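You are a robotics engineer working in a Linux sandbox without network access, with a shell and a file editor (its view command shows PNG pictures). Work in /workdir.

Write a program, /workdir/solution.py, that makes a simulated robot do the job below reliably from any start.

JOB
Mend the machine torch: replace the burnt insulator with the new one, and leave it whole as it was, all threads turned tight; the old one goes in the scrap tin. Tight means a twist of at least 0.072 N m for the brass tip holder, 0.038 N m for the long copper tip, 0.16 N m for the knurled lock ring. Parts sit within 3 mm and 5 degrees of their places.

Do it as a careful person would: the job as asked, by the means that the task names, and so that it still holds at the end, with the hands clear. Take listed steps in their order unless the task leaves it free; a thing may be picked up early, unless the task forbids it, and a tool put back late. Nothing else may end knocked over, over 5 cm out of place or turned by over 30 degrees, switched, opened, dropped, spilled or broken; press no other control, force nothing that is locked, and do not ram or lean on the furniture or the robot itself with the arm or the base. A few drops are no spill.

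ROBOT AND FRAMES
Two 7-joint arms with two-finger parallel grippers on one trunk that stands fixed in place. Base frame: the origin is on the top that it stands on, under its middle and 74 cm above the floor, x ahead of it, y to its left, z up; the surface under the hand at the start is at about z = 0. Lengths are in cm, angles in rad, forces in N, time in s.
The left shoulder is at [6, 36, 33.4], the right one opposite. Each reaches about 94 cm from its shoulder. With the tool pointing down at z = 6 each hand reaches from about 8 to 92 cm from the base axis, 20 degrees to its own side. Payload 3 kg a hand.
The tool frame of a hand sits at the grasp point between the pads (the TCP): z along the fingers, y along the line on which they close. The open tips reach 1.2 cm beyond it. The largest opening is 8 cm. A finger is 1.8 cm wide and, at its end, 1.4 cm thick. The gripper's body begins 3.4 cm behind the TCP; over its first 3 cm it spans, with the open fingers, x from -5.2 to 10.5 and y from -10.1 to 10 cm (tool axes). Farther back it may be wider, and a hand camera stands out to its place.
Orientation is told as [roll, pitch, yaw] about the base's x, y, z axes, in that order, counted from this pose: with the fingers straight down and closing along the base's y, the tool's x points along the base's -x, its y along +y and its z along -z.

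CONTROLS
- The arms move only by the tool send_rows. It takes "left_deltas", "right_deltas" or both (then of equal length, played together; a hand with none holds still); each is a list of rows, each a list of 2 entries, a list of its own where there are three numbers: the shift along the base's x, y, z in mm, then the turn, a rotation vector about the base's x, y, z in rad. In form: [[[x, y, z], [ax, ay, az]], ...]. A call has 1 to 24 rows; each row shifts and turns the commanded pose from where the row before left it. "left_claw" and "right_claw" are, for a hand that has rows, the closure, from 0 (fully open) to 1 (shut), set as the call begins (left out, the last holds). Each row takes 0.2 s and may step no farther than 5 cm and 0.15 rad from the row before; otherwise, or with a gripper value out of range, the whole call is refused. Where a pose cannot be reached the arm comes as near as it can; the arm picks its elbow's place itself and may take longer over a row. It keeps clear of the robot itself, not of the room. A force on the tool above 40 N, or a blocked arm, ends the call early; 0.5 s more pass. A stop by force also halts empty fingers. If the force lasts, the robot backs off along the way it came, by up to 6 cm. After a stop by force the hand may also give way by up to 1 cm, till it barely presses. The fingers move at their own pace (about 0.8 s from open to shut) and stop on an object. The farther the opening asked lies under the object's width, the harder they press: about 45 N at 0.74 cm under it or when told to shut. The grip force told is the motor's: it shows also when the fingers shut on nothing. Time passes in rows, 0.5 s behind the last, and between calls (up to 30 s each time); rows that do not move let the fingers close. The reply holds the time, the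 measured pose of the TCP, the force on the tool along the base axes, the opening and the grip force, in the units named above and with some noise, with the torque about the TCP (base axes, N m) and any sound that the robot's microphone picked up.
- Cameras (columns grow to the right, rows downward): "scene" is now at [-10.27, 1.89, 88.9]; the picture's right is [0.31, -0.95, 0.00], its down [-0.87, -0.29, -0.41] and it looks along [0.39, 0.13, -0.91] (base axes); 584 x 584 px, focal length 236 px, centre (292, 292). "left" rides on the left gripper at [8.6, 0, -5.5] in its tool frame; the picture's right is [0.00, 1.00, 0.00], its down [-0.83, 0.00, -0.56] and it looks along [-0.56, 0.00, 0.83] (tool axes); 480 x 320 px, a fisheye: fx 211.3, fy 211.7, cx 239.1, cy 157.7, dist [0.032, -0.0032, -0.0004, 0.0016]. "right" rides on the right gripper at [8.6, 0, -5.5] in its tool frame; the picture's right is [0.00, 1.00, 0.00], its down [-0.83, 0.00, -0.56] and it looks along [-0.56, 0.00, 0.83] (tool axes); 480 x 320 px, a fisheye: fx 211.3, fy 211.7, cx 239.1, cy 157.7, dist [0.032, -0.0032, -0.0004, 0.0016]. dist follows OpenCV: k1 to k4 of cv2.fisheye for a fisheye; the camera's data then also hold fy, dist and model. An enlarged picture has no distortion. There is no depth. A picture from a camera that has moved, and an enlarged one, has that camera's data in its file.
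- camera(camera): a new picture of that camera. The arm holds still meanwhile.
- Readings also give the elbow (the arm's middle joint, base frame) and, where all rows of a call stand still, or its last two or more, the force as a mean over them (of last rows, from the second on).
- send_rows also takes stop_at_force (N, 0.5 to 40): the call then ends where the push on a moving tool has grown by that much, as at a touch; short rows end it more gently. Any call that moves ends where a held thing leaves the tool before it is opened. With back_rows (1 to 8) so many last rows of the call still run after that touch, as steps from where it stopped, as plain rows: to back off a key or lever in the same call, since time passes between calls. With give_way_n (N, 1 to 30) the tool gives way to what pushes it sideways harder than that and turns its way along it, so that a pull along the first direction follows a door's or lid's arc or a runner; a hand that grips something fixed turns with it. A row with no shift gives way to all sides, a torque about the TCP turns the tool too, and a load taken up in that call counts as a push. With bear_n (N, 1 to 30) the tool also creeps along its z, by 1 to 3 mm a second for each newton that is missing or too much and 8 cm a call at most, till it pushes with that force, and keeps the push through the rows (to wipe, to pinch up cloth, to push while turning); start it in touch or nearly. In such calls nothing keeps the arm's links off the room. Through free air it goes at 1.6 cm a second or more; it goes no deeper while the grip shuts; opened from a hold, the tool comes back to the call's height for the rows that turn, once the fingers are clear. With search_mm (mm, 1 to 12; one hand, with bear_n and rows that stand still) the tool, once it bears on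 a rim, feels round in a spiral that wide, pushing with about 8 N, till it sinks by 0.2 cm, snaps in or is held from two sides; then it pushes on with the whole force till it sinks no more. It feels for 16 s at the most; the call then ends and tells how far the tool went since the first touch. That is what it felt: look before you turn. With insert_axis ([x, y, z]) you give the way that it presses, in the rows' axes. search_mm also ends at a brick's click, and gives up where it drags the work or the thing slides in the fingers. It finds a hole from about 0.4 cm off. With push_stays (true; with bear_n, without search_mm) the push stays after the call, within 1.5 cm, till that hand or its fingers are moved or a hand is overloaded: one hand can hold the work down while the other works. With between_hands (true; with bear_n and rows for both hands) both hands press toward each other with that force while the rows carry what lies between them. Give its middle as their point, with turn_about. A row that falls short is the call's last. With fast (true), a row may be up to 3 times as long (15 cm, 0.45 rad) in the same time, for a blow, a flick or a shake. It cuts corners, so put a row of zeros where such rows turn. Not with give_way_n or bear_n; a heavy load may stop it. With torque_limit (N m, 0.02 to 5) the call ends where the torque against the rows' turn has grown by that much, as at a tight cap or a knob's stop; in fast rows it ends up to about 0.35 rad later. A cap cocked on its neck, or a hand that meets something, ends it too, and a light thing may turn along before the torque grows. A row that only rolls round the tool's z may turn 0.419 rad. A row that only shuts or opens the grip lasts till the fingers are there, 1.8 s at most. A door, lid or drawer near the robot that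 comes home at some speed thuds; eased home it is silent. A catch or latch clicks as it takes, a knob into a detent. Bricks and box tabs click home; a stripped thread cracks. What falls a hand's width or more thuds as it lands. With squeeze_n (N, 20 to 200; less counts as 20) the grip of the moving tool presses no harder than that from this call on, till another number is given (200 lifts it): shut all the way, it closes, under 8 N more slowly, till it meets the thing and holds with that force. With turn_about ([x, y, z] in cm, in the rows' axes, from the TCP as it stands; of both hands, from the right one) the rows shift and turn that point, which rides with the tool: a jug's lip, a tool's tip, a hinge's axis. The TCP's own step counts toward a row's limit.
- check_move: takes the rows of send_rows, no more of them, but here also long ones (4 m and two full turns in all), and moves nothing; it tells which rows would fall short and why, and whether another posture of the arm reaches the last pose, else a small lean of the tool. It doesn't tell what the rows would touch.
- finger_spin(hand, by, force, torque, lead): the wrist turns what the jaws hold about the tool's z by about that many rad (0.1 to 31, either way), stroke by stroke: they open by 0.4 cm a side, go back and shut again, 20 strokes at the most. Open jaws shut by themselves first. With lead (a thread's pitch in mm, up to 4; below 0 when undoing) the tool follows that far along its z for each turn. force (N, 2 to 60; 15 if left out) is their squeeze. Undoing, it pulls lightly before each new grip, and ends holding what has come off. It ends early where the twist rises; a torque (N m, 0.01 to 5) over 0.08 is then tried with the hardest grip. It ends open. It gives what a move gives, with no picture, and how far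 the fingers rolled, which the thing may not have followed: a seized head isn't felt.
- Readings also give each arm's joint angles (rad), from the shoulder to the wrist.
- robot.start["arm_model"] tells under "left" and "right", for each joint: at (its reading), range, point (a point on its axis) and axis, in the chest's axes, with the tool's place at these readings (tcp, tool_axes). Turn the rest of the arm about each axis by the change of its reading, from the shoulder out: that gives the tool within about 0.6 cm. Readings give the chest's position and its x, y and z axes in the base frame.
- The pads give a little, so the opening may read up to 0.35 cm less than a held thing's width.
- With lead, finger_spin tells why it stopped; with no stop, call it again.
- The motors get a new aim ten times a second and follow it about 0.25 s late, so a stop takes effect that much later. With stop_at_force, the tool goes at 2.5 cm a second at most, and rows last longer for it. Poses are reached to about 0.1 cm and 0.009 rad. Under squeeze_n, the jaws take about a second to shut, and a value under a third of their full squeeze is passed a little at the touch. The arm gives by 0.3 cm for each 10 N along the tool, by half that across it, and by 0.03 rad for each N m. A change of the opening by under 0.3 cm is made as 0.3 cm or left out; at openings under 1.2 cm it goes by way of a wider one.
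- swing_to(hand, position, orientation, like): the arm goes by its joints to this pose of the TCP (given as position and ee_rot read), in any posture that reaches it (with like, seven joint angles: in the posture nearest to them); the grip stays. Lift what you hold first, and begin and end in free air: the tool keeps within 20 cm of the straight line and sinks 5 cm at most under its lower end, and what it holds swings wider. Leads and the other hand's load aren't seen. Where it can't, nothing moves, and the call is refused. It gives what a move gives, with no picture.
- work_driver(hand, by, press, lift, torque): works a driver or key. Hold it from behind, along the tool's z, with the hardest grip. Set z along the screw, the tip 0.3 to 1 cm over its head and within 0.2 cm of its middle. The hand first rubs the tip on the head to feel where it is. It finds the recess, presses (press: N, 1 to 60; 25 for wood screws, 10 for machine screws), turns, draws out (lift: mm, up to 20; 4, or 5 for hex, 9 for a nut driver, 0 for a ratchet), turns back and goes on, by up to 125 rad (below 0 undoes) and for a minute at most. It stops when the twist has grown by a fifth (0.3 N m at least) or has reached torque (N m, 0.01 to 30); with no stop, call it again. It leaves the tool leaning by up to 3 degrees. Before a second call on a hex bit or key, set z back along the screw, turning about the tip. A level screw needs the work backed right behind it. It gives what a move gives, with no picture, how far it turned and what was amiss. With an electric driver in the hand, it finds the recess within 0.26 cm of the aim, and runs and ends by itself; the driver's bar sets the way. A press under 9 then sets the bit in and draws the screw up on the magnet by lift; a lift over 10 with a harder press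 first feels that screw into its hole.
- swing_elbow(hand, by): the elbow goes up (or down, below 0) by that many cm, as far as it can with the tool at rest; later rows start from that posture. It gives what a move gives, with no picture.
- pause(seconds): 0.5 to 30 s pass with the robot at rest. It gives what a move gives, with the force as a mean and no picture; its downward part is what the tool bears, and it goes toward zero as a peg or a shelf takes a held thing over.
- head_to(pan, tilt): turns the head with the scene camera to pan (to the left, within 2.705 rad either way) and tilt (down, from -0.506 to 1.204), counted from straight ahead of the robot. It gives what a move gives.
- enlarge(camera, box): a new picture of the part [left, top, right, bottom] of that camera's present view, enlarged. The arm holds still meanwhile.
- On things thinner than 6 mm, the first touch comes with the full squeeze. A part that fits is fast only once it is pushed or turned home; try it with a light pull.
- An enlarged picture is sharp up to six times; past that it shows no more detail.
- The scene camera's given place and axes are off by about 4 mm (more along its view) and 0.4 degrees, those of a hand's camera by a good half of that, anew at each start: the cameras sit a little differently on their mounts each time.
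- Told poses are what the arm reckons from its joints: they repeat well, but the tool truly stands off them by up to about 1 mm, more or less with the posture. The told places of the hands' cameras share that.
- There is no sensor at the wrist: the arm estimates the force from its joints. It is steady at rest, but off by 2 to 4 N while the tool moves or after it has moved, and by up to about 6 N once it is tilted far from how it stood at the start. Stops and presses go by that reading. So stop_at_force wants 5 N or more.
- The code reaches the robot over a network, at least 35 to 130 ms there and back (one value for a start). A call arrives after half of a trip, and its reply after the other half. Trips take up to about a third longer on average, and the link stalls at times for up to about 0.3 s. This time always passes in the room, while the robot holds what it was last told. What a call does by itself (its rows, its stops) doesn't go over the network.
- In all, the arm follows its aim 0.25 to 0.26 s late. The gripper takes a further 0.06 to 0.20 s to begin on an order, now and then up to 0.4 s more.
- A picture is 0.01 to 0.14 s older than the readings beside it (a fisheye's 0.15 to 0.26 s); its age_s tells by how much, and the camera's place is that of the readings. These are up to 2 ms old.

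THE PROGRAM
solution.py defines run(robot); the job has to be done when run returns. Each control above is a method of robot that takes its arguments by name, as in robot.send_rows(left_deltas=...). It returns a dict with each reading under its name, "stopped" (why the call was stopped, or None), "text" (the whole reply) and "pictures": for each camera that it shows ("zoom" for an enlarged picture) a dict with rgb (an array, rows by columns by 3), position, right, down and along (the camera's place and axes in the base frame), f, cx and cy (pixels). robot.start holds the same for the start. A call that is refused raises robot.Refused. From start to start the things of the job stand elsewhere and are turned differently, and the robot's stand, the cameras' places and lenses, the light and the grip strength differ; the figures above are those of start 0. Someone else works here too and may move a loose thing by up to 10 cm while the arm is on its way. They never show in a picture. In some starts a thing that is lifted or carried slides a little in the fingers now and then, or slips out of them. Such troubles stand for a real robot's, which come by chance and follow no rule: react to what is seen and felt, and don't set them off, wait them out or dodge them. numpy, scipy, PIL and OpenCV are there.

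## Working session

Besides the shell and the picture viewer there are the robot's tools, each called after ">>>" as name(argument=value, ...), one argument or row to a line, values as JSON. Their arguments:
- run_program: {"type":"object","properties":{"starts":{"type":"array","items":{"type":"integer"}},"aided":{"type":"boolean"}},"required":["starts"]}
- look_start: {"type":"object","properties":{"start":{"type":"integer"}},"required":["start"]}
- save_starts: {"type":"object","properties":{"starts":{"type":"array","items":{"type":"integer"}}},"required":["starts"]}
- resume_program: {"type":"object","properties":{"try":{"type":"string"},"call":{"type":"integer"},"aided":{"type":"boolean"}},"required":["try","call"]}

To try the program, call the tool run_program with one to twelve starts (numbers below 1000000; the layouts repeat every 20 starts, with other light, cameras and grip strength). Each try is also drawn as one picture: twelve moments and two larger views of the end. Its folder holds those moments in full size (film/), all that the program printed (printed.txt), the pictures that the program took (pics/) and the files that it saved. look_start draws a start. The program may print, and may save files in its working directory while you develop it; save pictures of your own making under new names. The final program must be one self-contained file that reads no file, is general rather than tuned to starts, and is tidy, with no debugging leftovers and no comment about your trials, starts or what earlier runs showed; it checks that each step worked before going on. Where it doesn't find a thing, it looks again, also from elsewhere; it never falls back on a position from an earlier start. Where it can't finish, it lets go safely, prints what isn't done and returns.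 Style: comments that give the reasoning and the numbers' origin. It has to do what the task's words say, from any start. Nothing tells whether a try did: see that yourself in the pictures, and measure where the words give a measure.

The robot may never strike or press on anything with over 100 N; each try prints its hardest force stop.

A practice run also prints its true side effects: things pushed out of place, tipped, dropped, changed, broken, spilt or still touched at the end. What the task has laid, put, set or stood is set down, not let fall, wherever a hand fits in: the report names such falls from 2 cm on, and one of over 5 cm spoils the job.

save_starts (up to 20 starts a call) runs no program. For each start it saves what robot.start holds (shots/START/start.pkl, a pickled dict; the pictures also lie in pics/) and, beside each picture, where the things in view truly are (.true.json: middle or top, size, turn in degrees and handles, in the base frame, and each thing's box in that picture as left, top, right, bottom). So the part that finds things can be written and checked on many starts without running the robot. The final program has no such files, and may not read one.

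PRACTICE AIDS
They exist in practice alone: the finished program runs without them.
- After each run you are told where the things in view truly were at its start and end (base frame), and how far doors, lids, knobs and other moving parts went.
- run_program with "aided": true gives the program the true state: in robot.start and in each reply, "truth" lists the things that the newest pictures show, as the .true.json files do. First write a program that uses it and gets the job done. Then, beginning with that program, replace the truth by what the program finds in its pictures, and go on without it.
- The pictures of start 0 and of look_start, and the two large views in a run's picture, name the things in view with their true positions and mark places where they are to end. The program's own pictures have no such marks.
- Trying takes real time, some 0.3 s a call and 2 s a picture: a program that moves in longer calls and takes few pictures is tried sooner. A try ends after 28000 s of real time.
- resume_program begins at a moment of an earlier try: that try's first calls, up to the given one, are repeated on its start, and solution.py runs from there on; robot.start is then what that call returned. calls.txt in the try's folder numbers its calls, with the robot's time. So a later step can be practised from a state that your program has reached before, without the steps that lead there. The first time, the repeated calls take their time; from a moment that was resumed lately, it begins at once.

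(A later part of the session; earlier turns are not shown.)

```bash
cd /workdir && sed -n 1,420p dev/p4_job.py
```

```text
# ---------------------------------------------------------------- the job

TRIES = 8
HOVER = 2.3  # the TCP's height over a part for a look at it: the finger tips are 1.1 clear
# The pitches at which the hand still gets its finger tips down to the table: the camera
# is in the way beyond the first, the box on the hand's back beyond the second.
LOW, HIGH = np.radians([-30, 50])
# What the hand does at a part, as (turn, pitch): one grip, or two a quarter turn apart.
ONCE, TWICE = [(0.0, 0.0)], [(turn, 0.0) for turn in np.linspace(0, np.pi / 2, 7)]


class Job:
    def __init__(self, robot):
        self.robot = robot
        self.arms = Arm(robot, "left"), Arm(robot, "right")
        self.main = self.helper = self.active = None
        self.torch = self.plate = self.leaflet = self.tin = None
        self.on_torch = {OLD, DIFFUSER, HOLDER, NOZZLE}
        self.places = {}  # the foot and the axis of each part that is off the torch and not in a hand
        # The robot's own mast with its foot and bracket, and the arms' bases.
        self.body = [post([0, 0], 5, 9), slab(np.zeros(3), (7.5, 3, 12)), post([-1, 0], 3, 99),
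                     *[post(arm.base - [3, 0], 11, 40) for arm in self.arms]]

    # ---- room to move

    @property
    def stack(self):
        """The height of the torch's top as it is now."""
        return max([STEM_TOP] + [part.seat + part.height for part in self.on_torch])

    def things(self, but=None):
        """The obstacles on the table; none before the survey, whose poses are over them all."""
        if self.leaflet is None:
            return []
        found = [easel(self.leaflet), slab(self.tin, TIN, hollow=True)]
        found += [rod(part, *place) for part, place in self.places.items() if part is not but]
        if but is not TORCH:
            found += [slab(self.plate, PLATE), slab(self.plate, BLOCK), post(self.torch, RING.radius, NECK_TOP),
                      post(self.torch, 1.3, self.stack)]
        return found

    def room(self, p, things, opening, load=None):
        """How far the hand and its load are, at that pose, from the nearest of the things."""
        points = np.vstack([HAND, finger_points(opening)]) @ tool_axes(*p[3:]).T
        if load:
            points = np.vstack([points, shell([-load.radius] * 2 + [-load.hang], [load.radius] * 2 + [0])])
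        return min([distance(p[:3] + points).min() for distance in things], default=99)

    def floor(self, points):
        """The height at which a part would stand at each point."""
        levels = (self.tin, TIN, TIN_FLOOR), (self.plate, PLATE, PLATE[2])
        return np.max([z * (slab(place, size)(points * [1, 1, 0]) < 0) for place, size, z in levels], 0)

    def route(self, arm, goal, then=()):
        """The stops of the lowest way to the goal that keeps 1.5 clear and that the arm can
        follow, also on through the poses of then. None if there is no such way.

        Nothing on the table overhangs, so straight up and down is always free. An empty hand
        stays over 11, which clears the tallest loose part even if that has been moved.
        """
        things, opening = self.things(), max(arm.opening, arm.width)

        def way(style, height):
            a, b = raised(arm.aim, max(arm.aim[2], height)), raised(goal, max(goal[2], height))
            middle = (a + b) / 2
            return {"straight": [a, b], "turn first": [a, np.r_[a[:3], b[3:]], b],
                    "turn last": [a, np.r_[b[:3], a[3:]], b],
                    "mid table": [a, np.r_[28, 0, middle[2:4], 0], b]}[style]

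        def clear(stops):
            return all(self.room(p, things, opening, arm.load) > 1.5
                       for a, b in zip(stops, stops[1:]) for p in line(a, b, 2.0, 0.2))

        styles = ["straight", "turn first", "turn last", "mid table"]
        for height in np.arange(11, 42, 2.0):
            for style in [s for s in styles if clear(way(s, height))]:
                stops = way(style, height) + [goal]
                if arm.can(stops + list(then)):
                    return stops
                styles.remove(style)
        return None

    def use(self, arm):
        """Make the arm ready to travel. Only one arm at a time is over the work."""
        if self.active not in (None, arm):
            self.rest(self.active)
        self.active = arm
        if arm.twisted():
            arm.rise(self.stack + 8 + (arm.load.hang if arm.load else 0))  # a swing may sink by 5
            arm.untwist()

    def travel(self, arm, goal, swings=2):
        """Go to the goal, a dozen rows at a time: too few for a twisted elbow to get far out."""
        self.use(arm)
        stops = self.route(arm, goal)
        if stops is None:
            raise Setback(f"the {arm.side} arm has no free way to {goal[:3].round()}")
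        poses = arm.path(stops, 3.0 if arm.load else 4.0)
        for k in range(0, len(poses), 12):
            if k and swings and arm.twisted():
                return self.travel(arm, goal, swings - 1)
            arm.follow(poses[k:k + 12])

    def rest(self, arm):
        """Out ahead of its own base, where the elbow stands over the shoulder."""
        self.travel(arm, pose(arm.base + [48, 6 * arm.sign], 38, 0.0))

    def over_torch(self, arm, roll=0.0):
        self.travel(arm, pose(self.torch, self.stack + 3, arm.heading(self.torch) + roll))

    def grips(self, arm, part, point, series=ONCE, yaw=None, opening=None):
        """The poses in which the arm can go through a series of (turn, pitch) with its TCP at
        a point of the part, or as low over it as the hand gets. Empty if it cannot.

        The yaw that the series counts from is free unless it is given.
        """
        yaws = arm.heading(point) + around(4, np.pi / 24) if yaw is None else yaw + TURN * np.arange(-2, 3)
        heights = [max(point[2], self.floor(point) + hand_depth(pitch)) for _, pitch in series]
        options = [[pose(point, z, y + turn, pitch) for z, (turn, pitch) in zip(heights, series)] for y in yaws]
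        things, scores = self.things(but=part) + self.body, np.full(len(yaws), -np.inf)
        for k, poses in enumerate(options):
            if all(map(arm.may_reach, poses)):
                room = min(self.room(p, things, opening or part.opening) for p in poses)
                # Room counts up to 2.5; beyond that the yaw nearest to the wrist's middle wins.
                if room > 0.4:
                    scores[k] = min(room, 2.5) - 0.25 * abs(np.mean(poses, 0)[3] - arm.heading(point))
        while scores.max() > -np.inf:
            k = scores.argmax()
            self.use(arm)
            if self.route(arm, raised(options[k][0], heights[0] + 4), options[k]):
                return options[k]
            scores[np.abs(yaws - yaws[k]) < 0.6] = -np.inf
        return []

    # ---- finding things

    def overview(self, arm):
        """Pictures from high over the table: two looking ahead, then one looking back."""
        for x, y, yaw in ((24, 2, 0.0), (24, -14, 0.0), (24, 0, -3.6)):
            self.travel(arm, pose([x, y * arm.sign], 36, yaw * arm.sign))
            yield arm.look()

    def find_tin(self, views, places):
        tin, score = locate(views, is_red, border(TIN, -0.8, TIN[2]), border(TIN, 1.2, TIN[2] / 2), places)
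        if score > LOCATED:
            self.tin = tin
        return score > LOCATED

    def table_places(self, leaflet):
        """Places and turns for a large thing, in front of the leaflet with its printed pictures."""
        places = lattice(np.arange(10, 60, 1.5), np.arange(-42, 43, 1.5), np.arange(8) * np.pi / 8)
        return places[easel(leaflet)(places * [1, 1, 0]) > 3]

    def find_furnishings(self, views):
        """The leaflet, the torch's plate and the tin; False unless the views show all three."""
        facing_us = lattice(np.arange(28, 66, 1.5), np.arange(-40, 41, 2), around(0.7, 0.07) - np.pi / 2)
        leaflet, score = locate(views, is_white, leaflet_border(-0.9), leaflet_border(0.9), facing_us)
        places = self.table_places(leaflet)
        plate, plate_score = locate(views, is_blue, border(PLATE, -0.7, PLATE[2]),
                                    border(PLATE, 1.0, PLATE[2] / 2), places)
        if min(score, plate_score) < LOCATED or not self.find_tin(views, places):
            return False
        self.leaflet, self.plate, self.torch = leaflet, plate, plate[:2].copy()
        return True

    def look_round(self):
        for arm in self.arms[::-1]:
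            views = []
            for view in self.overview(arm):
                views.append(view)
                if len(views) > 1 and self.find_furnishings(views):
                    return
        raise Setback("the torch, the tin and the leaflet are not all to be seen")

    def calibrate(self, arm):
        """Find the torch's axis and how far the camera sits from its told place.

        That error turns with the hand and the torch does not, so two opposite views part them.
        """
        if arm.mount is None:
            next(self.overview(arm))
        for rolls in ((1.5, -1.6), (-0.3, -3.1)):
            terms, feet, scores = [], [], []
            for roll in rolls:
                self.over_torch(arm, roll * arm.sign)
                guess = at(self.torch, TORCH.seat)
                score, foot, _ = fit_upright(arm.zoom(TORCH, guess, 1.0), TORCH, guess, 1.8, depth=True)
                terms.append(np.c_[np.eye(3, 2), -arm.axes])
                feet.append(foot - TORCH.seat * UP)
                scores.append(score)
            solution = np.linalg.lstsq(np.vstack(terms), np.hstack(feet), rcond=None)[0]
            if min(scores) > SEEN:
                self.torch, arm.eye_error = solution[:2], arm.eye_error + solution[2:]
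                self.plate[:2] = self.torch
                return
        raise Setback(f"the {arm.side} camera does not make out the torch")

    def feel_axis(self):
        """Gripping the fixed torch pulls the hand onto its axis along the line of closing;
        two grips a quarter turn apart give the axis to some 0.02 in the arm's own reckoning."""
        arm = self.main
        self.over_torch(arm, arm.sign * np.pi / 4)
        arm.feel_to(NOZZLE.seat + NOZZLE.hold, 12, NOZZLE.opening)
        for roll in (0, -arm.sign * np.pi / 2):
            arm.go(pose(self.torch, arm.aim[2], arm.aim[3] + roll))
            arm.shut()
            arm.expect(NOZZLE)
            closing = arm.axes[:2, 1]
            self.torch = self.torch + closing * (closing @ (arm.pos[:2] - self.torch))
            arm.open(NOZZLE.opening)
        arm.rise(self.stack + 3)

    def sightings(self, part):
        """Look all over the table with one hand's camera and then the other's. Yields
        (score, foot, axis) for each patch of the part's colour, read as upright and as fallen."""
        points = lattice(np.arange(-6, 70, 0.4), np.arange(-56, 56, 0.4), [0])
        points[:, 2] = self.floor(points) + part.height / 2
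        reach = 1.2 + part.height / 3  # the patch may be anywhere along the part
        for arm in sorted(self.arms, key=lambda a: a is not self.active):
            for view in self.overview(arm):
                for _, spot in zip(range(3), spots(view, part, points, self.things() + self.body)):
                    ground = at(spot, self.floor(spot))
                    close = arm.zoom(part, ground, reach + part.height / 3)
                    yield max((fit(close, part, ground, reach, close.mask(part.colour))
                               for fit in (fit_upright, fit_fallen)), key=lambda found: found[0])

    def search(self, part):
        """Find the part on the table; False if it is nowhere to be seen."""
        self.places.pop(part, None)
        best = FOUND
        for score, foot, axis in self.sightings(part):
            if score > best:
                best, place = score, (foot, axis)
            if best > SURE:
                break
        if best > FOUND:
            self.places[part] = place
        return best > FOUND

    def sits(self, part, z, slack=0.55):
        """Whether the part is seen on the torch with its foot at z, from one of three sides.
        A picture tells that height to 0.3."""
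        arm = self.main
        for roll in (0, -1.0, 1.0):
            self.over_torch(arm, roll)
            found, score = level(arm.zoom(part, at(self.torch, part.seat), 1.0), part, self.torch)
            if score > SEEN and abs(found - z) < slack:
                return True
        return False

    # ---- taking and putting

    def pick(self, arm, part, poses, widths=None):
        """Take the part off the table. A grip centres it along the line of closing only, so
        for the stem it is gripped a second time, a quarter turn on."""
        foot, axis = self.places[part]
        first, last, opening = poses[0], poses[-1], (widths or part.widths)[1] + SPARE
        arm.open(opening)
        self.travel(arm, raised(first, foot[2] + part.height + HOVER))
        if axis is UP and not first[4]:  # only then does the camera see it past the fingers
            score, foot, _ = fit_upright(arm.zoom(part, foot, 1.2), part, foot, 1.5)
            if score < SEEN:
                raise Setback(f"the {part.name} is not where it was")
            arm.go(pose(foot, *arm.aim[2:]))
        if not arm.feel_to(first[2], 8):
            raise Setback(f"something is in the way of the {part.name}")
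        arm.shut()
        centre = arm.pos
        if last is not first:
            arm.expect(part)
            arm.open(opening)
            arm.go(pose(centre, *last[2:]))
            arm.shut()
        arm.expect(part, widths)
        del self.places[part]
        arm.load, arm.offset = part, (centre - arm.pos) @ arm.axes[:, 0]
        arm.rise(arm.aim[2] + 3, step=1.0)

    def lift_off(self, part):
        """Draw the part off the torch with the main hand."""
        arm = self.main
        if part is HOLDER:
            self.undo(HOLDER_THREAD)
        else:
            self.over_torch(arm)
            arm.centre(arm.aim)
            arm.feel_to(part.seat + part.hold, 10, part.opening)
            arm.shut()
            arm.expect(part)
        grip, arm.load, arm.offset = arm.aim, part, 0.0
        self.on_torch.remove(part)
        if not arm.feel_to(self.stack + part.hang + 1.5, 10):
            arm.feel_to(grip[2], 10)
            arm.open()
            self.on_torch.add(part)
            if part is NOZZLE:  # its ring takes the thread again if it falls back onto it
                arm.rise(self.stack + 3)
                self.unscrew(RING_THREAD, RING_THREAD.turns)
            raise Setback(f"the {part.name} is stuck on the torch")

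    def set_down(self, arm, goal):
        """Lower the load at that pose until it bears, which it should 0.3 before the hand stops."""
        part = arm.load
        self.travel(arm, raised(goal, goal[2] + part.sag + 1.0))
        arm.feel_to(goal[2] - 0.3, 6)
        arm.open()
        self.places[part] = at(goal, self.floor(goal[:3])), UP
        arm.rise(self.places[part][0][2] + part.height + HOVER)

    def park(self, arm, next_arm, series=None, hold=None):
        """Put the arm's load on a free spot of the table that next_arm reaches too. The spot has
        room for the series (see grips), whose first pose puts it down, with the TCP at hold."""
        part = arm.load
        series = series or (TWICE if arm is self.main else ONCE)
        points = lattice(np.arange(13, 48), np.arange(-34, 35), [0])
        room = np.min([distance(points) for distance in self.things() + self.body + [slab(self.tin, TIN)]], 0)
        # The hand sweeps a circle of 11 at a height that only the torch and the nozzle reach.
        tall = [self.torch] + [foot for other, (foot, _) in self.places.items() if NOZZLE in (other, part)]
        apart = np.array([np.linalg.norm(points[:, :2] - xy[:2], axis=1) for xy in tall])
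        scores = np.minimum(room, 7) + np.minimum(apart.min(0), 14) - 0.1 * apart[0]
        scores += np.minimum(np.linalg.norm(points, axis=1) - 21, 0)  # the arms shy away from the mast
        for a in self.arms:
            # Well within the reach of the arms that need it, and well off the other's base.
            near, far = (NEAR + 5, FAR - 13) if a in (arm, next_arm) else (NEAR - 4, 99)
            scores += 2 * np.minimum(a.reach(points) - near, 0) + np.minimum(far - a.reach(points), 0)
        for _ in range(20):
            foot = points[scores.argmax()]
            poses = self.grips(arm, part, at(foot, hold or part.hold), series)
            if poses:
                return self.set_down(arm, poses[0])
            scores[np.linalg.norm(points - foot, axis=1) < 4] = -np.inf
        raise Setback(f"there is no free spot for the {part.name}")

    def ways_to_move(self, part):
        """The grips that may move a part as it stands or lies, the most useful first: the point,
        yaw and pitch, the widths, and the series and height for putting it down again."""
        foot, axis = self.places[part]
        if axis is UP:
            for pitch in (0.0, HIGH / 2, LOW, HIGH):
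                yield foot + part.hold * UP, None, pitch, None, [(0.0, pitch)] if pitch else None, None
            return
        # A fallen part is gripped across its middle, and stood up by pitching the hand through a
        # quarter turn. For the table to allow that, the hand has to lean over its top end first.
        middle, top = foot + axis * part.height / 2, np.arctan2(axis[1], axis[0])
        steady = 0.7 * np.arctan(2 * part.radius / part.height)  # from this tilt it settles on its foot
        for side, pitch in ((1, LOW), (-1, HIGH), (1, 0.0)):
            upright = pitch + side * (np.pi / 2 + part.droop)
            end = next(p for p in np.linspace(upright, 0, 50) if hand_depth(p) < max(part.height / 2, 1.8))
            if abs(upright - end) < steady:
                yield middle, top + np.pi * (side > 0), pitch, None, [(0.0, end)], part.height / 2 - 0.2
        # Where there is no room for that, any grip will do to lay it where there is.
        for turn, pitch in [(turn, pitch) for pitch in (0.0, HIGH / 2, LOW) for turn in (0, 1, -1, 2)]:
            widths = (part.height - 0.4, part.height + 0.3) if turn % 2 else None  # end to end
            if not widths or widths[1] + SPARE < 8:
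                turn *= np.pi / 2
                yield middle, top + np.pi - turn, pitch, widths, [(0.0, pitch), (turn, LOW)], part.radius

    def move(self, part, next_arm):
        """Bring a part that next_arm cannot take as it is to a better spot, with whichever arm can."""
        fallen = self.places[part][1] is not UP
        for point, yaw, pitch, widths, series, hold in self.ways_to_move(part):
            for arm in sorted(self.arms, key=lambda a: a is not next_arm):
                poses = self.grips(arm, part, point, [(0.0, pitch)], yaw, widths and widths[1] + SPARE)
                if poses:
                    self.pick(arm, part, poses, widths)
                    if fallen:
                        arm.rise(self.stack + 3)  # it sticks out sideways
                    self.park(arm, next_arm, series, hold)
                    if fallen and not self.search(part):
                        raise Setback(f"the {part.name} has rolled away")
                    return
        raise Setback(f"no hand can get at the {part.name}")

    def fetch(self, arm, part, series):
        """End with the part upright in that arm's hand, wherever it is now."""
        if part in self.on_torch:
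            self.lift_off(part)
            if arm is self.main:
                return
            self.park(self.main, arm)
        for _ in range(4):
            foot, axis = self.places[part]
            poses = axis is UP and self.grips(arm, part, foot + part.hold * UP, series)
            if poses:
                return self.pick(arm, part, poses)
            self.move(part, arm)
        raise Setback(f"the {arm.side} hand cannot take the {part.name}")

    def look_at_tin(self, arm, yaw):
        """Find the tin again from just over it, or else from the overview: it is a loose thing."""
        self.travel(arm, pose(self.tin, TIN[2] + 4, yaw))
        nearby = self.tin + lattice(around(3, 1), around(3, 1), around(0.4, 0.2))
        if not self.find_tin([arm.look()], nearby):
            if not any(self.find_tin([view], self.table_places(self.leaflet)) for view in self.overview(arm)):
                raise Setback("the tin is nowhere to be seen")

    def grip_in_tin(self, arm, part):
        poses = self.grips(arm, part, at(self.tin, TIN_FLOOR + part.hold))
        return poses[0] if poses else None

    # ---- threads

    def stroke_ends(self, thread):
        """The yaw at which the hand comes down round the part, and the other end of the longest
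        stroke that has room and that the arm can make."""
        arm = self.main
        yaws = arm.heading(self.torch) - arm.sign * np.linspace(*thread.rolls, 25)
        grips = [thread.grip(self.torch, yaw, thread.tight) for yaw in yaws]
        things = self.things(but=TORCH) + self.body
        free = [self.room(p, things, thread.opening) > 2 for p in grips]
        spans = [(a, b) for a in range(25) for b in range(a + 5, 25) if all(free[a:b + 1])]
        while spans:
            a, b = max(spans, key=lambda span: span[1] - span[0])
            way = [pose(self.torch, self.stack + 4, yaws[a]), raised(grips[a], self.stack + 4)]
            if arm.can(way + grips[a:b:3] + [grips[b]]):
                return yaws[a], yaws[b]
            spans = [(c, d) for c, d in spans if max(abs(c - a), abs(d - b)) > 2]
        raise Setback(f"there is no room to turn the {thread.part.name}")

    def engage(self, thread, z):
```

```bash
cd /workdir && sed -n 421,900p dev/p4_job.py; cat dev/hooks.py; cat dev/trailer.py; cat dev/tweak_slips.py
```

```text
        """Come down round the part from above. Returns the lowest and highest yaw of a stroke."""
        arm = self.main
        self.over_torch(arm)
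        entry, far = self.stroke_ends(thread)
        grip = thread.grip(self.torch, entry, z)
        arm.go(pose(self.torch, self.stack + 4, entry))
        arm.go(raised(grip, self.stack + 4))
        if not arm.feel_to(grip[2], 15, thread.opening):
            raise Setback(f"something is in the way of the {thread.part.name}")
        return np.sort([entry, far])

    def disengage(self, thread, ends):
        """Leave the part the way the hand came in."""
        arm = self.main
        entry = ends[::-arm.sign][0]
        arm.open(thread.opening)
        self.swing_back(thread, entry, thread.loose)
        arm.rise(self.stack + 4, step=2.5)
        arm.go(pose(self.torch, arm.aim[2], entry))

    def swing_back(self, thread, yaw, z):
        """Open the fingers and sweep round to that yaw."""
        arm = self.main
        arm.follow([arm.aim] + thread.sweep(self.torch, [arm.aim[3], yaw], z), thread.opening)

    def comes_free(self):
        """Pull by 0.3, which is 10 N: a free part lets the hand rise by that, a thread by half at most."""
        arm = self.main
        held, before = arm.aim, arm.pos[2]
        arm.play([raised(held, held[2] + 0.3)] * 2)
        free = arm.pos[2] - before > 0.17
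        arm.play([held])
        return free

    def undo(self, thread, done=0.0):
        """Unscrew the part, of whose turns so many are done, until it comes free, and keep hold
        of it. Returns the strokes' ends."""
        arm = self.main
        ends = self.engage(thread, thread.tight + done * thread.lead)
        stroke = (ends[1] - ends[0]) / TURN
        for turns in done + np.arange(0, thread.turns + 3, stroke):
            z = min(thread.tight + turns * thread.lead, thread.loose)
            self.swing_back(thread, ends[0], z)
            arm.shut(30)  # the jaws then pass 0.4 N m on the holder and 0.8 on the ring
            arm.expect(thread.part)
            arm.play(thread.sweep(self.torch, ends, z, stroke * thread.lead))
            if turns + stroke > thread.turns - 0.6 and self.comes_free():
                return ends
        raise Setback(f"the {thread.part.name} does not come undone")

    def tighten(self, thread, ends, turns):
        """Screw the part home; turns of it are done.

        The jaws serve as a torque wrench. At 20 N they ride up the corners of the holder's
        hexagon at 0.25 N m and those of the ring's knurl at 0.55, over three times what is asked
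        and half of what the threads stand. So the last turn goes row by row until they open.
        """
        arm = self.main
        stroke = (ends[1] - ends[0]) / TURN
        for turns in np.arange(turns, thread.turns + 3, stroke):
            z = max(thread.loose - turns * thread.lead, thread.tight + 0.05)
            self.swing_back(thread, ends[1], z)
            arm.shut(20)
            arm.expect(thread.part)
            # Aiming 0.1 low presses the part with 3 N, so that its thread takes.
            poses = thread.sweep(self.torch, ends[::-1], z - 0.1, -stroke * thread.lead * (turns < thread.turns))
            quick = int(np.clip((thread.turns - 0.7 - turns) / stroke, 0, 1) * len(poses))
            arm.play(poses[:quick])
            narrowest = arm.width
            for p in poses[quick:]:
                if not arm.play([p]):
                    break
                narrowest = min(narrowest, arm.width)
                if arm.width > narrowest + 0.07:  # half the way from a flat to a corner of the knurl
                    return
        raise Setback(f"the {thread.part.name} does not come tight")

    # ---- the steps

    def survey(self, _):
        left = self.arms[0]
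        self.rest(left)
        self.look_round()
        if not self.search(NEW):
            raise Setback(f"the {NEW.name} is nowhere to be seen")
        # The slanted hand needs room in front of its own base, so the farther arm works the
        # torch. The left one is preferred by 6: it has no wall beside its elbow.
        self.helper, self.main = sorted(self.arms, key=lambda a: a.reach(self.torch) + 6 * (a is left))
        for arm in (self.helper, self.main):
            self.calibrate(arm)
        self.feel_axis()

    def unscrew(self, thread, done=0.0):
        self.disengage(thread, self.undo(thread, done))

    def take_off(self, part):
        """The part waits on the table, or stays where it has landed."""
        if part in self.on_torch:
            self.lift_off(part)
            self.park(self.main, self.main)

    def scrap(self, part):
        """Lay the part on the tin's floor and see that it lies there."""
        if part not in self.places or slab(self.tin, TIN)(self.places[part][0]) > 0:
            arm = next((a for a in (self.main, self.helper) if self.grip_in_tin(a, part) is not None), None)
            if arm is None:
                raise Setback("no hand can get into the tin")
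            self.fetch(arm, part, ONCE)
            goal = self.grip_in_tin(arm, part)
            if goal is not None:
                self.look_at_tin(arm, goal[3])
            if goal is None or np.linalg.norm(self.tin[:2] - goal[:2]) > 1.5:
                raise Setback("the tin is not where it was")
            self.set_down(arm, pose(self.tin, *goal[2:]))
            self.look_at_tin(arm, goal[3])
            foot = self.places[part][0]
            score, foot, _ = fit_upright(arm.zoom(part, foot, 2.0), part, foot, 2.0)
            if score < SEEN or slab(self.tin, TIN)(foot) > 0:
                raise Setback(f"the {part.name} is not seen in the tin")

    def put_on(self, part):
        """Lower the part over the stem onto its seat; the holder also takes its thread."""
        arm = self.main
        self.fetch(arm, part, TWICE)
        height = self.stack + part.hang + 1.5
        self.travel(arm, pose(self.torch, height, arm.heading(self.torch)))
        ends = np.sort(self.stroke_ends(HOLDER_THREAD))[::-1] if part is HOLDER else [arm.aim[3]]
        arm.go(pose(self.torch, height, ends[0]))
        arm.centre(pose(self.torch - arm.offset * tool_axes(ends[0], 0)[:2, 0], height - 1, ends[0]))
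        # A part that meets a rim stops 1.4 or more over its seat; 14 N is less than the grip holds.
        if not arm.feel_to(part.seat + part.hold - 0.1, 14, slack=1.0):
            raise Setback(f"the {part.name} does not go down onto its seat")
        if part is HOLDER:
            arm.play(HOLDER_THREAD.sweep(self.torch, ends, arm.aim[2], -0.08))
            if self.comes_free():
                raise Setback(f"the {part.name} does not take its thread")
        arm.open(part.opening)
        self.on_torch.add(part)
        arm.rise(self.stack + 3)
        if not self.sits(part, part.seat):
            raise Setback(f"the {part.name} is not seen on its seat")

    def screw_home(self, thread):
        """A jammed thread feels tight too, but leaves its part too high."""
        ends = self.engage(thread, thread.loose)
        self.tighten(thread, ends, thread.started)
        self.disengage(thread, ends)
        rise = thread.loose - thread.tight
        if not self.sits(thread.part, thread.home, 0.6 * rise):
            raise Setback(f"the {thread.part.name} is tight but not seen to be home")

    def tighten_tip(self, _):
        """The tip was never undone; a short turn with the pads slipping on it makes sure of it."""
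        arm = self.main
        self.over_torch(arm)
        arm.feel_to(TIP_GRIP, 10, 2.4)
        arm.shut(20)
        if not 0.7 < arm.width < 1.1:
            raise Setback("the tip is not in its holder")
        arm.play(line(arm.aim, arm.aim - [0, 0, 0, 0.4, 0], turn=0.05))
        arm.open()
        arm.rise(self.stack + 3)

    def steps(self):
        return [("find the things", self.survey, None),
                ("undo the lock ring", self.unscrew, RING_THREAD),
                ("take off the nozzle", self.take_off, NOZZLE),
                ("take off the tip holder", self.take_off, HOLDER),
                ("take off the gas diffuser", self.take_off, DIFFUSER),
                ("scrap the burnt insulator", self.scrap, OLD),
                ("fit the new insulator", self.put_on, NEW),
                ("fit the gas diffuser", self.put_on, DIFFUSER),
                ("fit the tip holder", self.put_on, HOLDER),
                ("tighten the tip holder", self.screw_home, HOLDER_THREAD),
                ("tighten the tip", self.tighten_tip, None),
                ("fit the nozzle", self.put_on, NOZZLE),
                ("tighten the lock ring", self.screw_home, RING_THREAD),
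                ("clear the hands", lambda _: self.rest(self.main), None)]

    # ---- setbacks

    def withdraw(self):
        """Park what is held, or let go of it if it is stuck, and draw the hand back.
        True if a part was parked."""
        arm = self.active
        parks = arm.load and arm.feel_to(max(arm.aim[2], self.stack + arm.load.hang + 1.5), 10)
        if parks:
            self.park(arm, arm)
        if not arm.opening:
            arm.open()
        arm.rise(max(self.stack + 3, min(arm.aim[2] + 4, 42)), step=2.5)
        self.rest(arm)
        return parks

    def recover(self, part):
        """Withdraw. If the step is about a part that the hand has lost or missed, look where
        that is now. Unless it turns up on the table, the fingers will feel for it on the torch."""
        if not self.withdraw() and isinstance(part, Part):
            self.places.pop(part, None)
            self.on_torch.add(part)
            if not self.sits(part, part.seat) and self.search(part):
                self.on_torch.remove(part)

    def insist(self, step, subject):
        """Repeat a step until it has worked. Returns the last setback if it never does."""
        setback = None
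        for _ in range(TRIES):
            try:
                if setback:
                    self.recover(subject)
                step(subject)
                return None
            except (Setback, self.robot.Refused) as why:
                setback = why
        return setback


def run(robot):
    job = Job(robot)
    steps = job.steps()
    for k, (_, step, subject) in enumerate(steps):
        setback = job.insist(step, subject)
        if setback:
            job.insist(lambda _: job.withdraw(), None)
            print(f"Stopped, as {setback}. Not done: {', '.join(name for name, *_ in steps[k:])}.")
            return
    print("The torch is mended and tight, and the burnt insulator is in the tin.")
import pickle, time, numpy as np, functools
def install(G, robot):
    Job, Arm = G['Job'], G['Arm']
    def short(v):
        if isinstance(v,(G['Part'],)): return v.name.split()[0]
        if isinstance(v,G['Thread']): return v.part.name
        if isinstance(v,Arm): return v.side[0]
        if isinstance(v,G['View']): return 'V'
        if isinstance(v,np.ndarray): return str(v.round(2).tolist()).replace(' ','') if v.size<7 else 'A'
        if isinstance(v,(list,tuple)): return '('+','.join(short(x) for x in v)+')' if len(v)<4 else 'L'+short(v[0])
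        if isinstance(v,(float,np.floating)): return f'{v:.2f}'
        if callable(v): return v.__name__
        return str(v)
    def trace(owner,name,get,put,pre=False,skip=1):
        f=get(owner,name)
        @functools.wraps(f)
        def g(*a,**k):
            if pre: robot.note('>>',name,*[short(x) for x in a[skip:]])
            try: r=f(*a,**k)
            except Exception as e:
                robot.note('!!',name,type(e).__name__,e); raise
            if not pre: robot.note(name,*[short(x) for x in a[skip:]],'->',short(r))
            return r
        put(owner,name,g)
    for n in 'survey calibrate feel_axis search pick lift_off set_down park move insist recover scrap put_on undo tighten tighten_tip engage'.split():
        if hasattr(Job,n): trace(Job,n,getattr,setattr,True)
    for n in 'grips sits comes_free stroke_ends'.split(): trace(Job,n,getattr,setattr)
    trace(Arm,'untwist',getattr,setattr,True); trace(Arm,'feel_to',getattr,setattr)
    for n in ('fit_upright','fit_fallen','level','locate'): trace(G,n,dict.get,dict.__setitem__)
    view=Arm.view
    def v(self,picture):
        pickle.dump((picture,self.pos,self.axes,self.width,dict(robot.truth),self.eye_error,self.wood),open(f'v{robot.n:03d}.pkl','wb'))
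        return view(self,picture)
    Arm.view=v
    fa=Job.feel_axis
    def f(self):
        t=self.torch.copy(); fa(self); robot.note('AXIS',t.round(2),self.torch.round(2),[a.eye_error.round(2) for a in self.arms])
    Job.feel_axis=f
    try:
        import tweak; tweak.install(G,robot)
    except ImportError: pass


# ======== DEV ONLY
import sys, pickle, time; sys.path.insert(0, '/workdir/dev')
from wrap import Proxy
import hooks
_run = run
def run(robot):
    robot = Proxy(robot)
    hooks.install(globals(), robot)
    _run(robot)
# practice only: made-up slips to exercise the recovery code
import numpy as np
MODE=dict(slip=1.0, absent=0.25)
def install(G, robot):
    Job, Arm = G['Job'], G['Arm']
    rng=np.random.default_rng(int(np.sum(robot.start['pictures']['left']['rgb'].astype(np.int64))))
    st=dict(left=None)
    absent=rng.random()<MODE['absent']
    insist=Job.insist
    def ins(self,step,subject):
        st['left']=None
        if isinstance(subject,G['Part']):
            if absent and subject in self.on_torch:
                robot.note('ABSENT search',subject.name,[round(float(s[0]),2) for s in self.sightings(subject)])
            if rng.random()<MODE['slip']: st['left']=int(rng.integers(3,22))
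        r=insist(self,step,subject)
        if absent and isinstance(subject,G['Part']) and subject not in self.on_torch and not r:
            robot.note('ABSENT sits',subject.name); self.sits(subject,subject.seat,0.8)
        return r
    Job.insist=ins
    play=Arm.play
    def pl(self,poses,opening=None,**o):
        if self.load and st['left'] is not None and not o:
            if st['left']>=len(poses): st['left']-=len(poses)
            else:
                k=st['left']; st['left']=None
                if k>1: play(self,poses[:k-1])
                part=self.load; self.load=None
                robot.note('SLIP',part.name,self.aim.round(1))
                play(self,poses[max(k-1,0):k+3],self.width+0.5)
                self.load=part; self.shut()
                return play(self,poses[k+3:])
        return play(self,poses,opening,**o)
    Arm.play=pl
```

```bash
cd /workdir && ls runs | tail -15; cat dev/lg.sh; grep -n '^#' runs/028_start68/log.txt | sed 's/stops so far.*//' | cut -c1-170 | sed -n '/put_on nozzle/,$p' | head -90
```

```text
027_start74
027_start78
028_start61
028_start62
028_start63
028_start64
028_start65
028_start66
028_start67
028_start68
028_start70
028_start71
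028_start74
028_start78
029_start60
#!/bin/bash
# compact log view: lg.sh RUNPREFIX [keepT]
cd /workdir/runs/$1 2>/dev/null || cd /workdir/runs/$1*/
X='s/zzzz//'; for k in T E Q; do case "$2" in *$k*) ;; *) X="$X; s/ $k\[[^]]*\]//";; esac; done
grep -vE '^[0-9]+ (camera|enlarg|check_) [lr] +(camera|box|$)' log.txt | sed -E "s/ e\[[^,]*,[^,]*,([^]]*)\]/ y\1/; $X; s/send_r //; s/stopped in row ([0-9]+) \([a-z]* hand\): (.{0,42}).{0,88}/STOP\1:\2/; s/squeeze_n=[0-9]*//; s/ tip\[[^]]*\] y[-0-9]* t[0-9]*//; s/  +/ /g" | cut -c1-230
483:# >> insist put_on nozzle
484:# >> put_on nozzle
486:# grips r nozzle [18.0,11.0,5.9] L(0.00,0.00) -> L[18.0,11.0,5.9,0.93,0.0]
487:# >> pick r nozzle L[18.0,11.0,5.9,0.93,0.0]
492:# fit_upright nozzle [18.0,11.0,0.0] 1.50 -> (0.78,[17.9,11.0,0.0],[0.0,0.0,1.0])
495:# feel_to 5.90 8 -> True
510:# feel_to 11.20 14 -> False
511:# !! put_on Setback the nozzle does not go down onto its seat
512:# >> recover nozzle
515:# feel_to 26.85 10 -> True
516:# >> park r r
518:# grips r nozzle [32.0,-6.0,5.9] L(0.00,0.00) -> L[32.0,-6.0,5.9,0.46,0.0]
519:# >> set_down r [32.0,-6.0,5.9,0.46,0.0]
524:# feel_to 5.60 6 -> True
531:# >> put_on nozzle
533:# grips r nozzle [32.0,-6.0,5.9] L(0.00,0.00) -> L[32.0,-6.0,5.9,0.46,0.0]
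534:# >> pick r nozzle L[32.0,-6.0,5.9,0.46,0.0]
540:# fit_upright nozzle [32.0,-6.0,0.0] 1.50 -> (0.79,[31.7,-6.04,0.0],[0.0,0.0,1.0])
543:# feel_to 5.90 8 -> True
557:# feel_to 11.20 14 -> False
558:# !! put_on Setback the nozzle does not go down onto its seat
559:# >> recover nozzle
562:# feel_to 26.85 10 -> True
563:# >> park r r
565:# >> untwist
568:# grips r nozzle [32.0,-6.0,5.9] L(0.00,0.00) -> L[32.0,-6.0,5.9,0.46,0.0]
569:# >> set_down r [32.0,-6.0,5.9,0.46,0.0]
573:# feel_to 5.60 6 -> True
580:# >> put_on nozzle
582:# grips r nozzle [32.0,-6.0,5.9] L(0.00,0.00) -> L[32.0,-6.0,5.9,0.46,0.0]
583:# >> pick r nozzle L[32.0,-6.0,5.9,0.46,0.0]
589:# fit_upright nozzle [32.0,-6.0,0.0] 1.50 -> (0.79,[31.78,-6.14,0.0],[0.0,0.0,1.0])
592:# feel_to 5.90 8 -> True
607:# feel_to 11.20 14 -> False
608:# !! put_on Setback the nozzle does not go down onto its seat
609:# >> recover nozzle
612:# feel_to 26.85 10 -> True
613:# >> park r r
615:# grips r nozzle [32.0,-6.0,5.9] L(0.00,0.00) -> L[32.0,-6.0,5.9,0.46,0.0]
616:# >> set_down r [32.0,-6.0,5.9,0.46,0.0]
621:# feel_to 5.60 6 -> True
628:# >> put_on nozzle
630:# grips r nozzle [32.0,-6.0,5.9] L(0.00,0.00) -> L[32.0,-6.0,5.9,0.46,0.0]
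631:# >> pick r nozzle L[32.0,-6.0,5.9,0.46,0.0]
637:# fit_upright nozzle [32.0,-6.0,0.0] 1.50 -> (0.78,[31.8,-6.16,0.0],[0.0,0.0,1.0])
640:# feel_to 5.90 8 -> True
649:# >> untwist
658:# feel_to 11.20 14 -> False
659:# !! put_on Setback the nozzle does not go down onto its seat
660:# >> recover nozzle
663:# feel_to 26.85 10 -> True
664:# >> park r r
666:# grips r nozzle [32.0,-6.0,5.9] L(0.00,0.00) -> L[32.0,-6.0,5.9,0.46,0.0]
667:# >> set_down r [32.0,-6.0,5.9,0.46,0.0]
672:# feel_to 5.60 6 -> True
679:# >> put_on nozzle
681:# grips r nozzle [32.0,-6.0,5.9] L(0.00,0.00) -> L[32.0,-6.0,5.9,0.46,0.0]
682:# >> pick r nozzle L[32.0,-6.0,5.9,0.46,0.0]
688:# fit_upright nozzle [32.0,-6.0,0.0] 1.50 -> (0.80,[31.64,-6.22,0.0],[0.0,0.0,1.0])
691:# feel_to 5.90 8 -> True
706:# feel_to 11.20 14 -> False
707:# !! put_on Setback the nozzle does not go down onto its seat
708:# >> recover nozzle
711:# feel_to 26.85 10 -> True
712:# >> park r r
714:# grips r nozzle [32.0,-6.0,5.9] L(0.00,0.00) -> L[32.0,-6.0,5.9,0.46,0.0]
715:# >> set_down r [32.0,-6.0,5.9,0.46,0.0]
720:# feel_to 5.60 6 -> True
727:# >> put_on nozzle
729:# grips r nozzle [32.0,-6.0,5.9] L(0.00,0.00) -> L[32.0,-6.0,5.9,0.46,0.0]
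730:# >> pick r nozzle L[32.0,-6.0,5.9,0.46,0.0]
736:# fit_upright nozzle [32.0,-6.0,0.0] 1.50 -> (0.77,[31.78,-6.1,0.0],[0.0,0.0,1.0])
739:# feel_to 5.90 8 -> True
748:# >> untwist
749:# !! untwist Refused it found no way there; nothing moved
750:# !! put_on Refused it found no way there; nothing moved
751:# >> recover nozzle
753:# feel_to 33.35 10 -> True
754:# >> park r r
755:# >> untwist
758:# grips r nozzle [32.0,-6.0,5.9] L(0.00,0.00) -> L[32.0,-6.0,5.9,0.46,0.0]
759:# >> set_down r [32.0,-6.0,5.9,0.46,0.0]
763:# feel_to 5.60 6 -> True
770:# >> put_on nozzle
772:# grips r nozzle [32.0,-6.0,5.9] L(0.00,0.00) -> L[32.0,-6.0,5.9,0.46,0.0]
773:# >> pick r nozzle L[32.0,-6.0,5.9,0.46,0.0]
779:# fit_upright nozzle [32.0,-6.0,0.0] 1.50 -> (0.80,[31.94,-5.92,0.0],[0.0,0.0,1.0])
782:# feel_to 5.90 8 -> True
797:# feel_to 11.20 14 -> False
798:# !! put_on Setback the nozzle does not go down onto its seat
```

```bash
cd /workdir; cat dev/wrap.py; cat dev/sum.py
```

```text
import pickle, time, numpy as np
SKIP=('left_','right_','chest','head','time_s','left joints','right joints','taken')
SHORT={'new insulator':'new','gas diffuser':'dif','long copper nozzle':'noz','brass tip holder':'hol','long copper tip':'tip','knurled lock ring':'ring','burnt insulator':'old','scrap tin':'tin','torch leaflet':'leaf','mug':'mug'}
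class Proxy:
    def __init__(s,robot,n=0):
        s._r=robot; s.start=robot.start; s.Refused=robot.Refused; s.n=n; s.f=open('log.txt','w'); s.truth={}; s._truth(robot.start)
    def _truth(s,r):
        out=[]
        for t in r.get('truth') or []:
            if 'centre' in t:
                k=SHORT.get(t['name'],t['name']); o=s.truth.get(k)
                if o is None or (o['centre'],o['yaw'],o['tilt'])!=(t['centre'],t['yaw'],t['tilt']): out.append(f"{k}{t['centre']} y{t['yaw']:.0f} t{t['tilt']}")
                s.truth[k]=t
        return ' '.join(out).replace(', ',',')
    def note(s,*a): print('#',*a,file=s.f,flush=True)
    def __getattr__(s,name):
        def call(**kw):
            r=getattr(s._r,name)(**kw); s.n+=1
            h='left' if 'left_deltas' in kw or kw.get('hand')=='left' or kw.get('camera')=='left' else 'right'
            o={k:(round(v,2) if isinstance(v,float) else v) for k,v in kw.items() if not k.endswith(('_deltas','_claw')) and k not in('hand','like')}
            line=f"{s.n} {name[:6]} {h[0]}"
            if h+'_position' in r and name not in('camera','enlarge','check_move'):
                f=lambda k:str(r[h+k]).replace(', ',',')
                line+=f" t{r['time_s']} p{f('_position')} e{f('_ee_rot')} F{f('_contact_force')} T{f('_torque')} w{r[h+'_width']} g{r[h+'_finger_force']} E{[round(v) for v in r[h+'_elbow']]} Q{[round(v,1) for v in r[h+'_joint angles']]}".replace(', ',',')
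            ex=[l[:160] for l in r['text'].split('\n') if not l.startswith(SKIP) and name!='enlarge']
            print(line,' '.join(f'{k}={v}' for k,v in o.items()),'|'.join(ex),s._truth(r),file=s.f,flush=True)
            return r
        return call
import re,sys,glob,numpy as np
# one-line health summary per run + anomalies
for run in sorted(glob.glob(f'/workdir/runs/{sys.argv[1]}*'),key=lambda s:int(s.split('start')[1])):
    L=open(run+'/log.txt').read().split('\n'); odd=[]; ey=[]; ax=''; ins=[]; lv=[]; fits=[]; tr={}; last=''; picks=[]; loc=[]
    for i,l in enumerate(L):
        for m in re.finditer(r'(\w+)\[([-\d.]+),([-\d.]+),([-\d.]+)\] y(-?\d+) t(\d+)',l): tr[m[1]]=[float(v) for v in m.groups()[1:]]
        m=re.search(r'^\d+ \w+ r .*E\[([^]]*)\]',l)
        if m: ey.append(float(m[1].split(',')[1]))
        if l.startswith('# AXIS') and not ax and 'noz' in tr:
            v=re.findall(r'\[([^]]*)\]',l); ax=str((10*(np.array(v[1].split(),float)-tr['noz'][:2])).round(1))
        m=re.match(r'# feel_to [\d.]+ 14 -> (.*)',l)
        if m: ins.append(m[1][0])
        m=re.match(r'# level .* -> \((.*)',l)
        if m: lv.append(m[1][:4])
        m=re.match(r'# fit_upright .* -> \(([-\d.]+),',l)
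        if m: fits.append(float(m[1]))
        m=re.match(r'# locate .*,([\d.]+)\)$',l)
        if m: loc.append(float(m[1]))
        if l.startswith('# !!') and l.split()[3:]!=last: odd.append(f'L{i} '+l[5:110]); last=l.split()[3:]
        l=l.split('stops so far')[0]
        if not l.startswith('#'):
            last=''
            if 'check_' not in l and re.search('out of reach|leant|blocked|thud|crack|left the tool|passed its limit|slid|sound',l): odd.append(l.split()[0]+' '+re.sub(r'^.*Q\[[^]]*\] *','',l)[:130])
    cnt=lambda k:sum(l.startswith('# >> '+k) for l in L)
    print(run.split('/')[-1],'axis',ax,'Ey',min(ey),'ins',' '.join(ins),'lv',' '.join(lv),'fit',min(fits or [0]),'loc',min(loc or [0]),'picks',cnt('pick'),'srch',cnt('search'),'untw',cnt('untwist'))
    for o in odd[:8]: print('    ',o)
```

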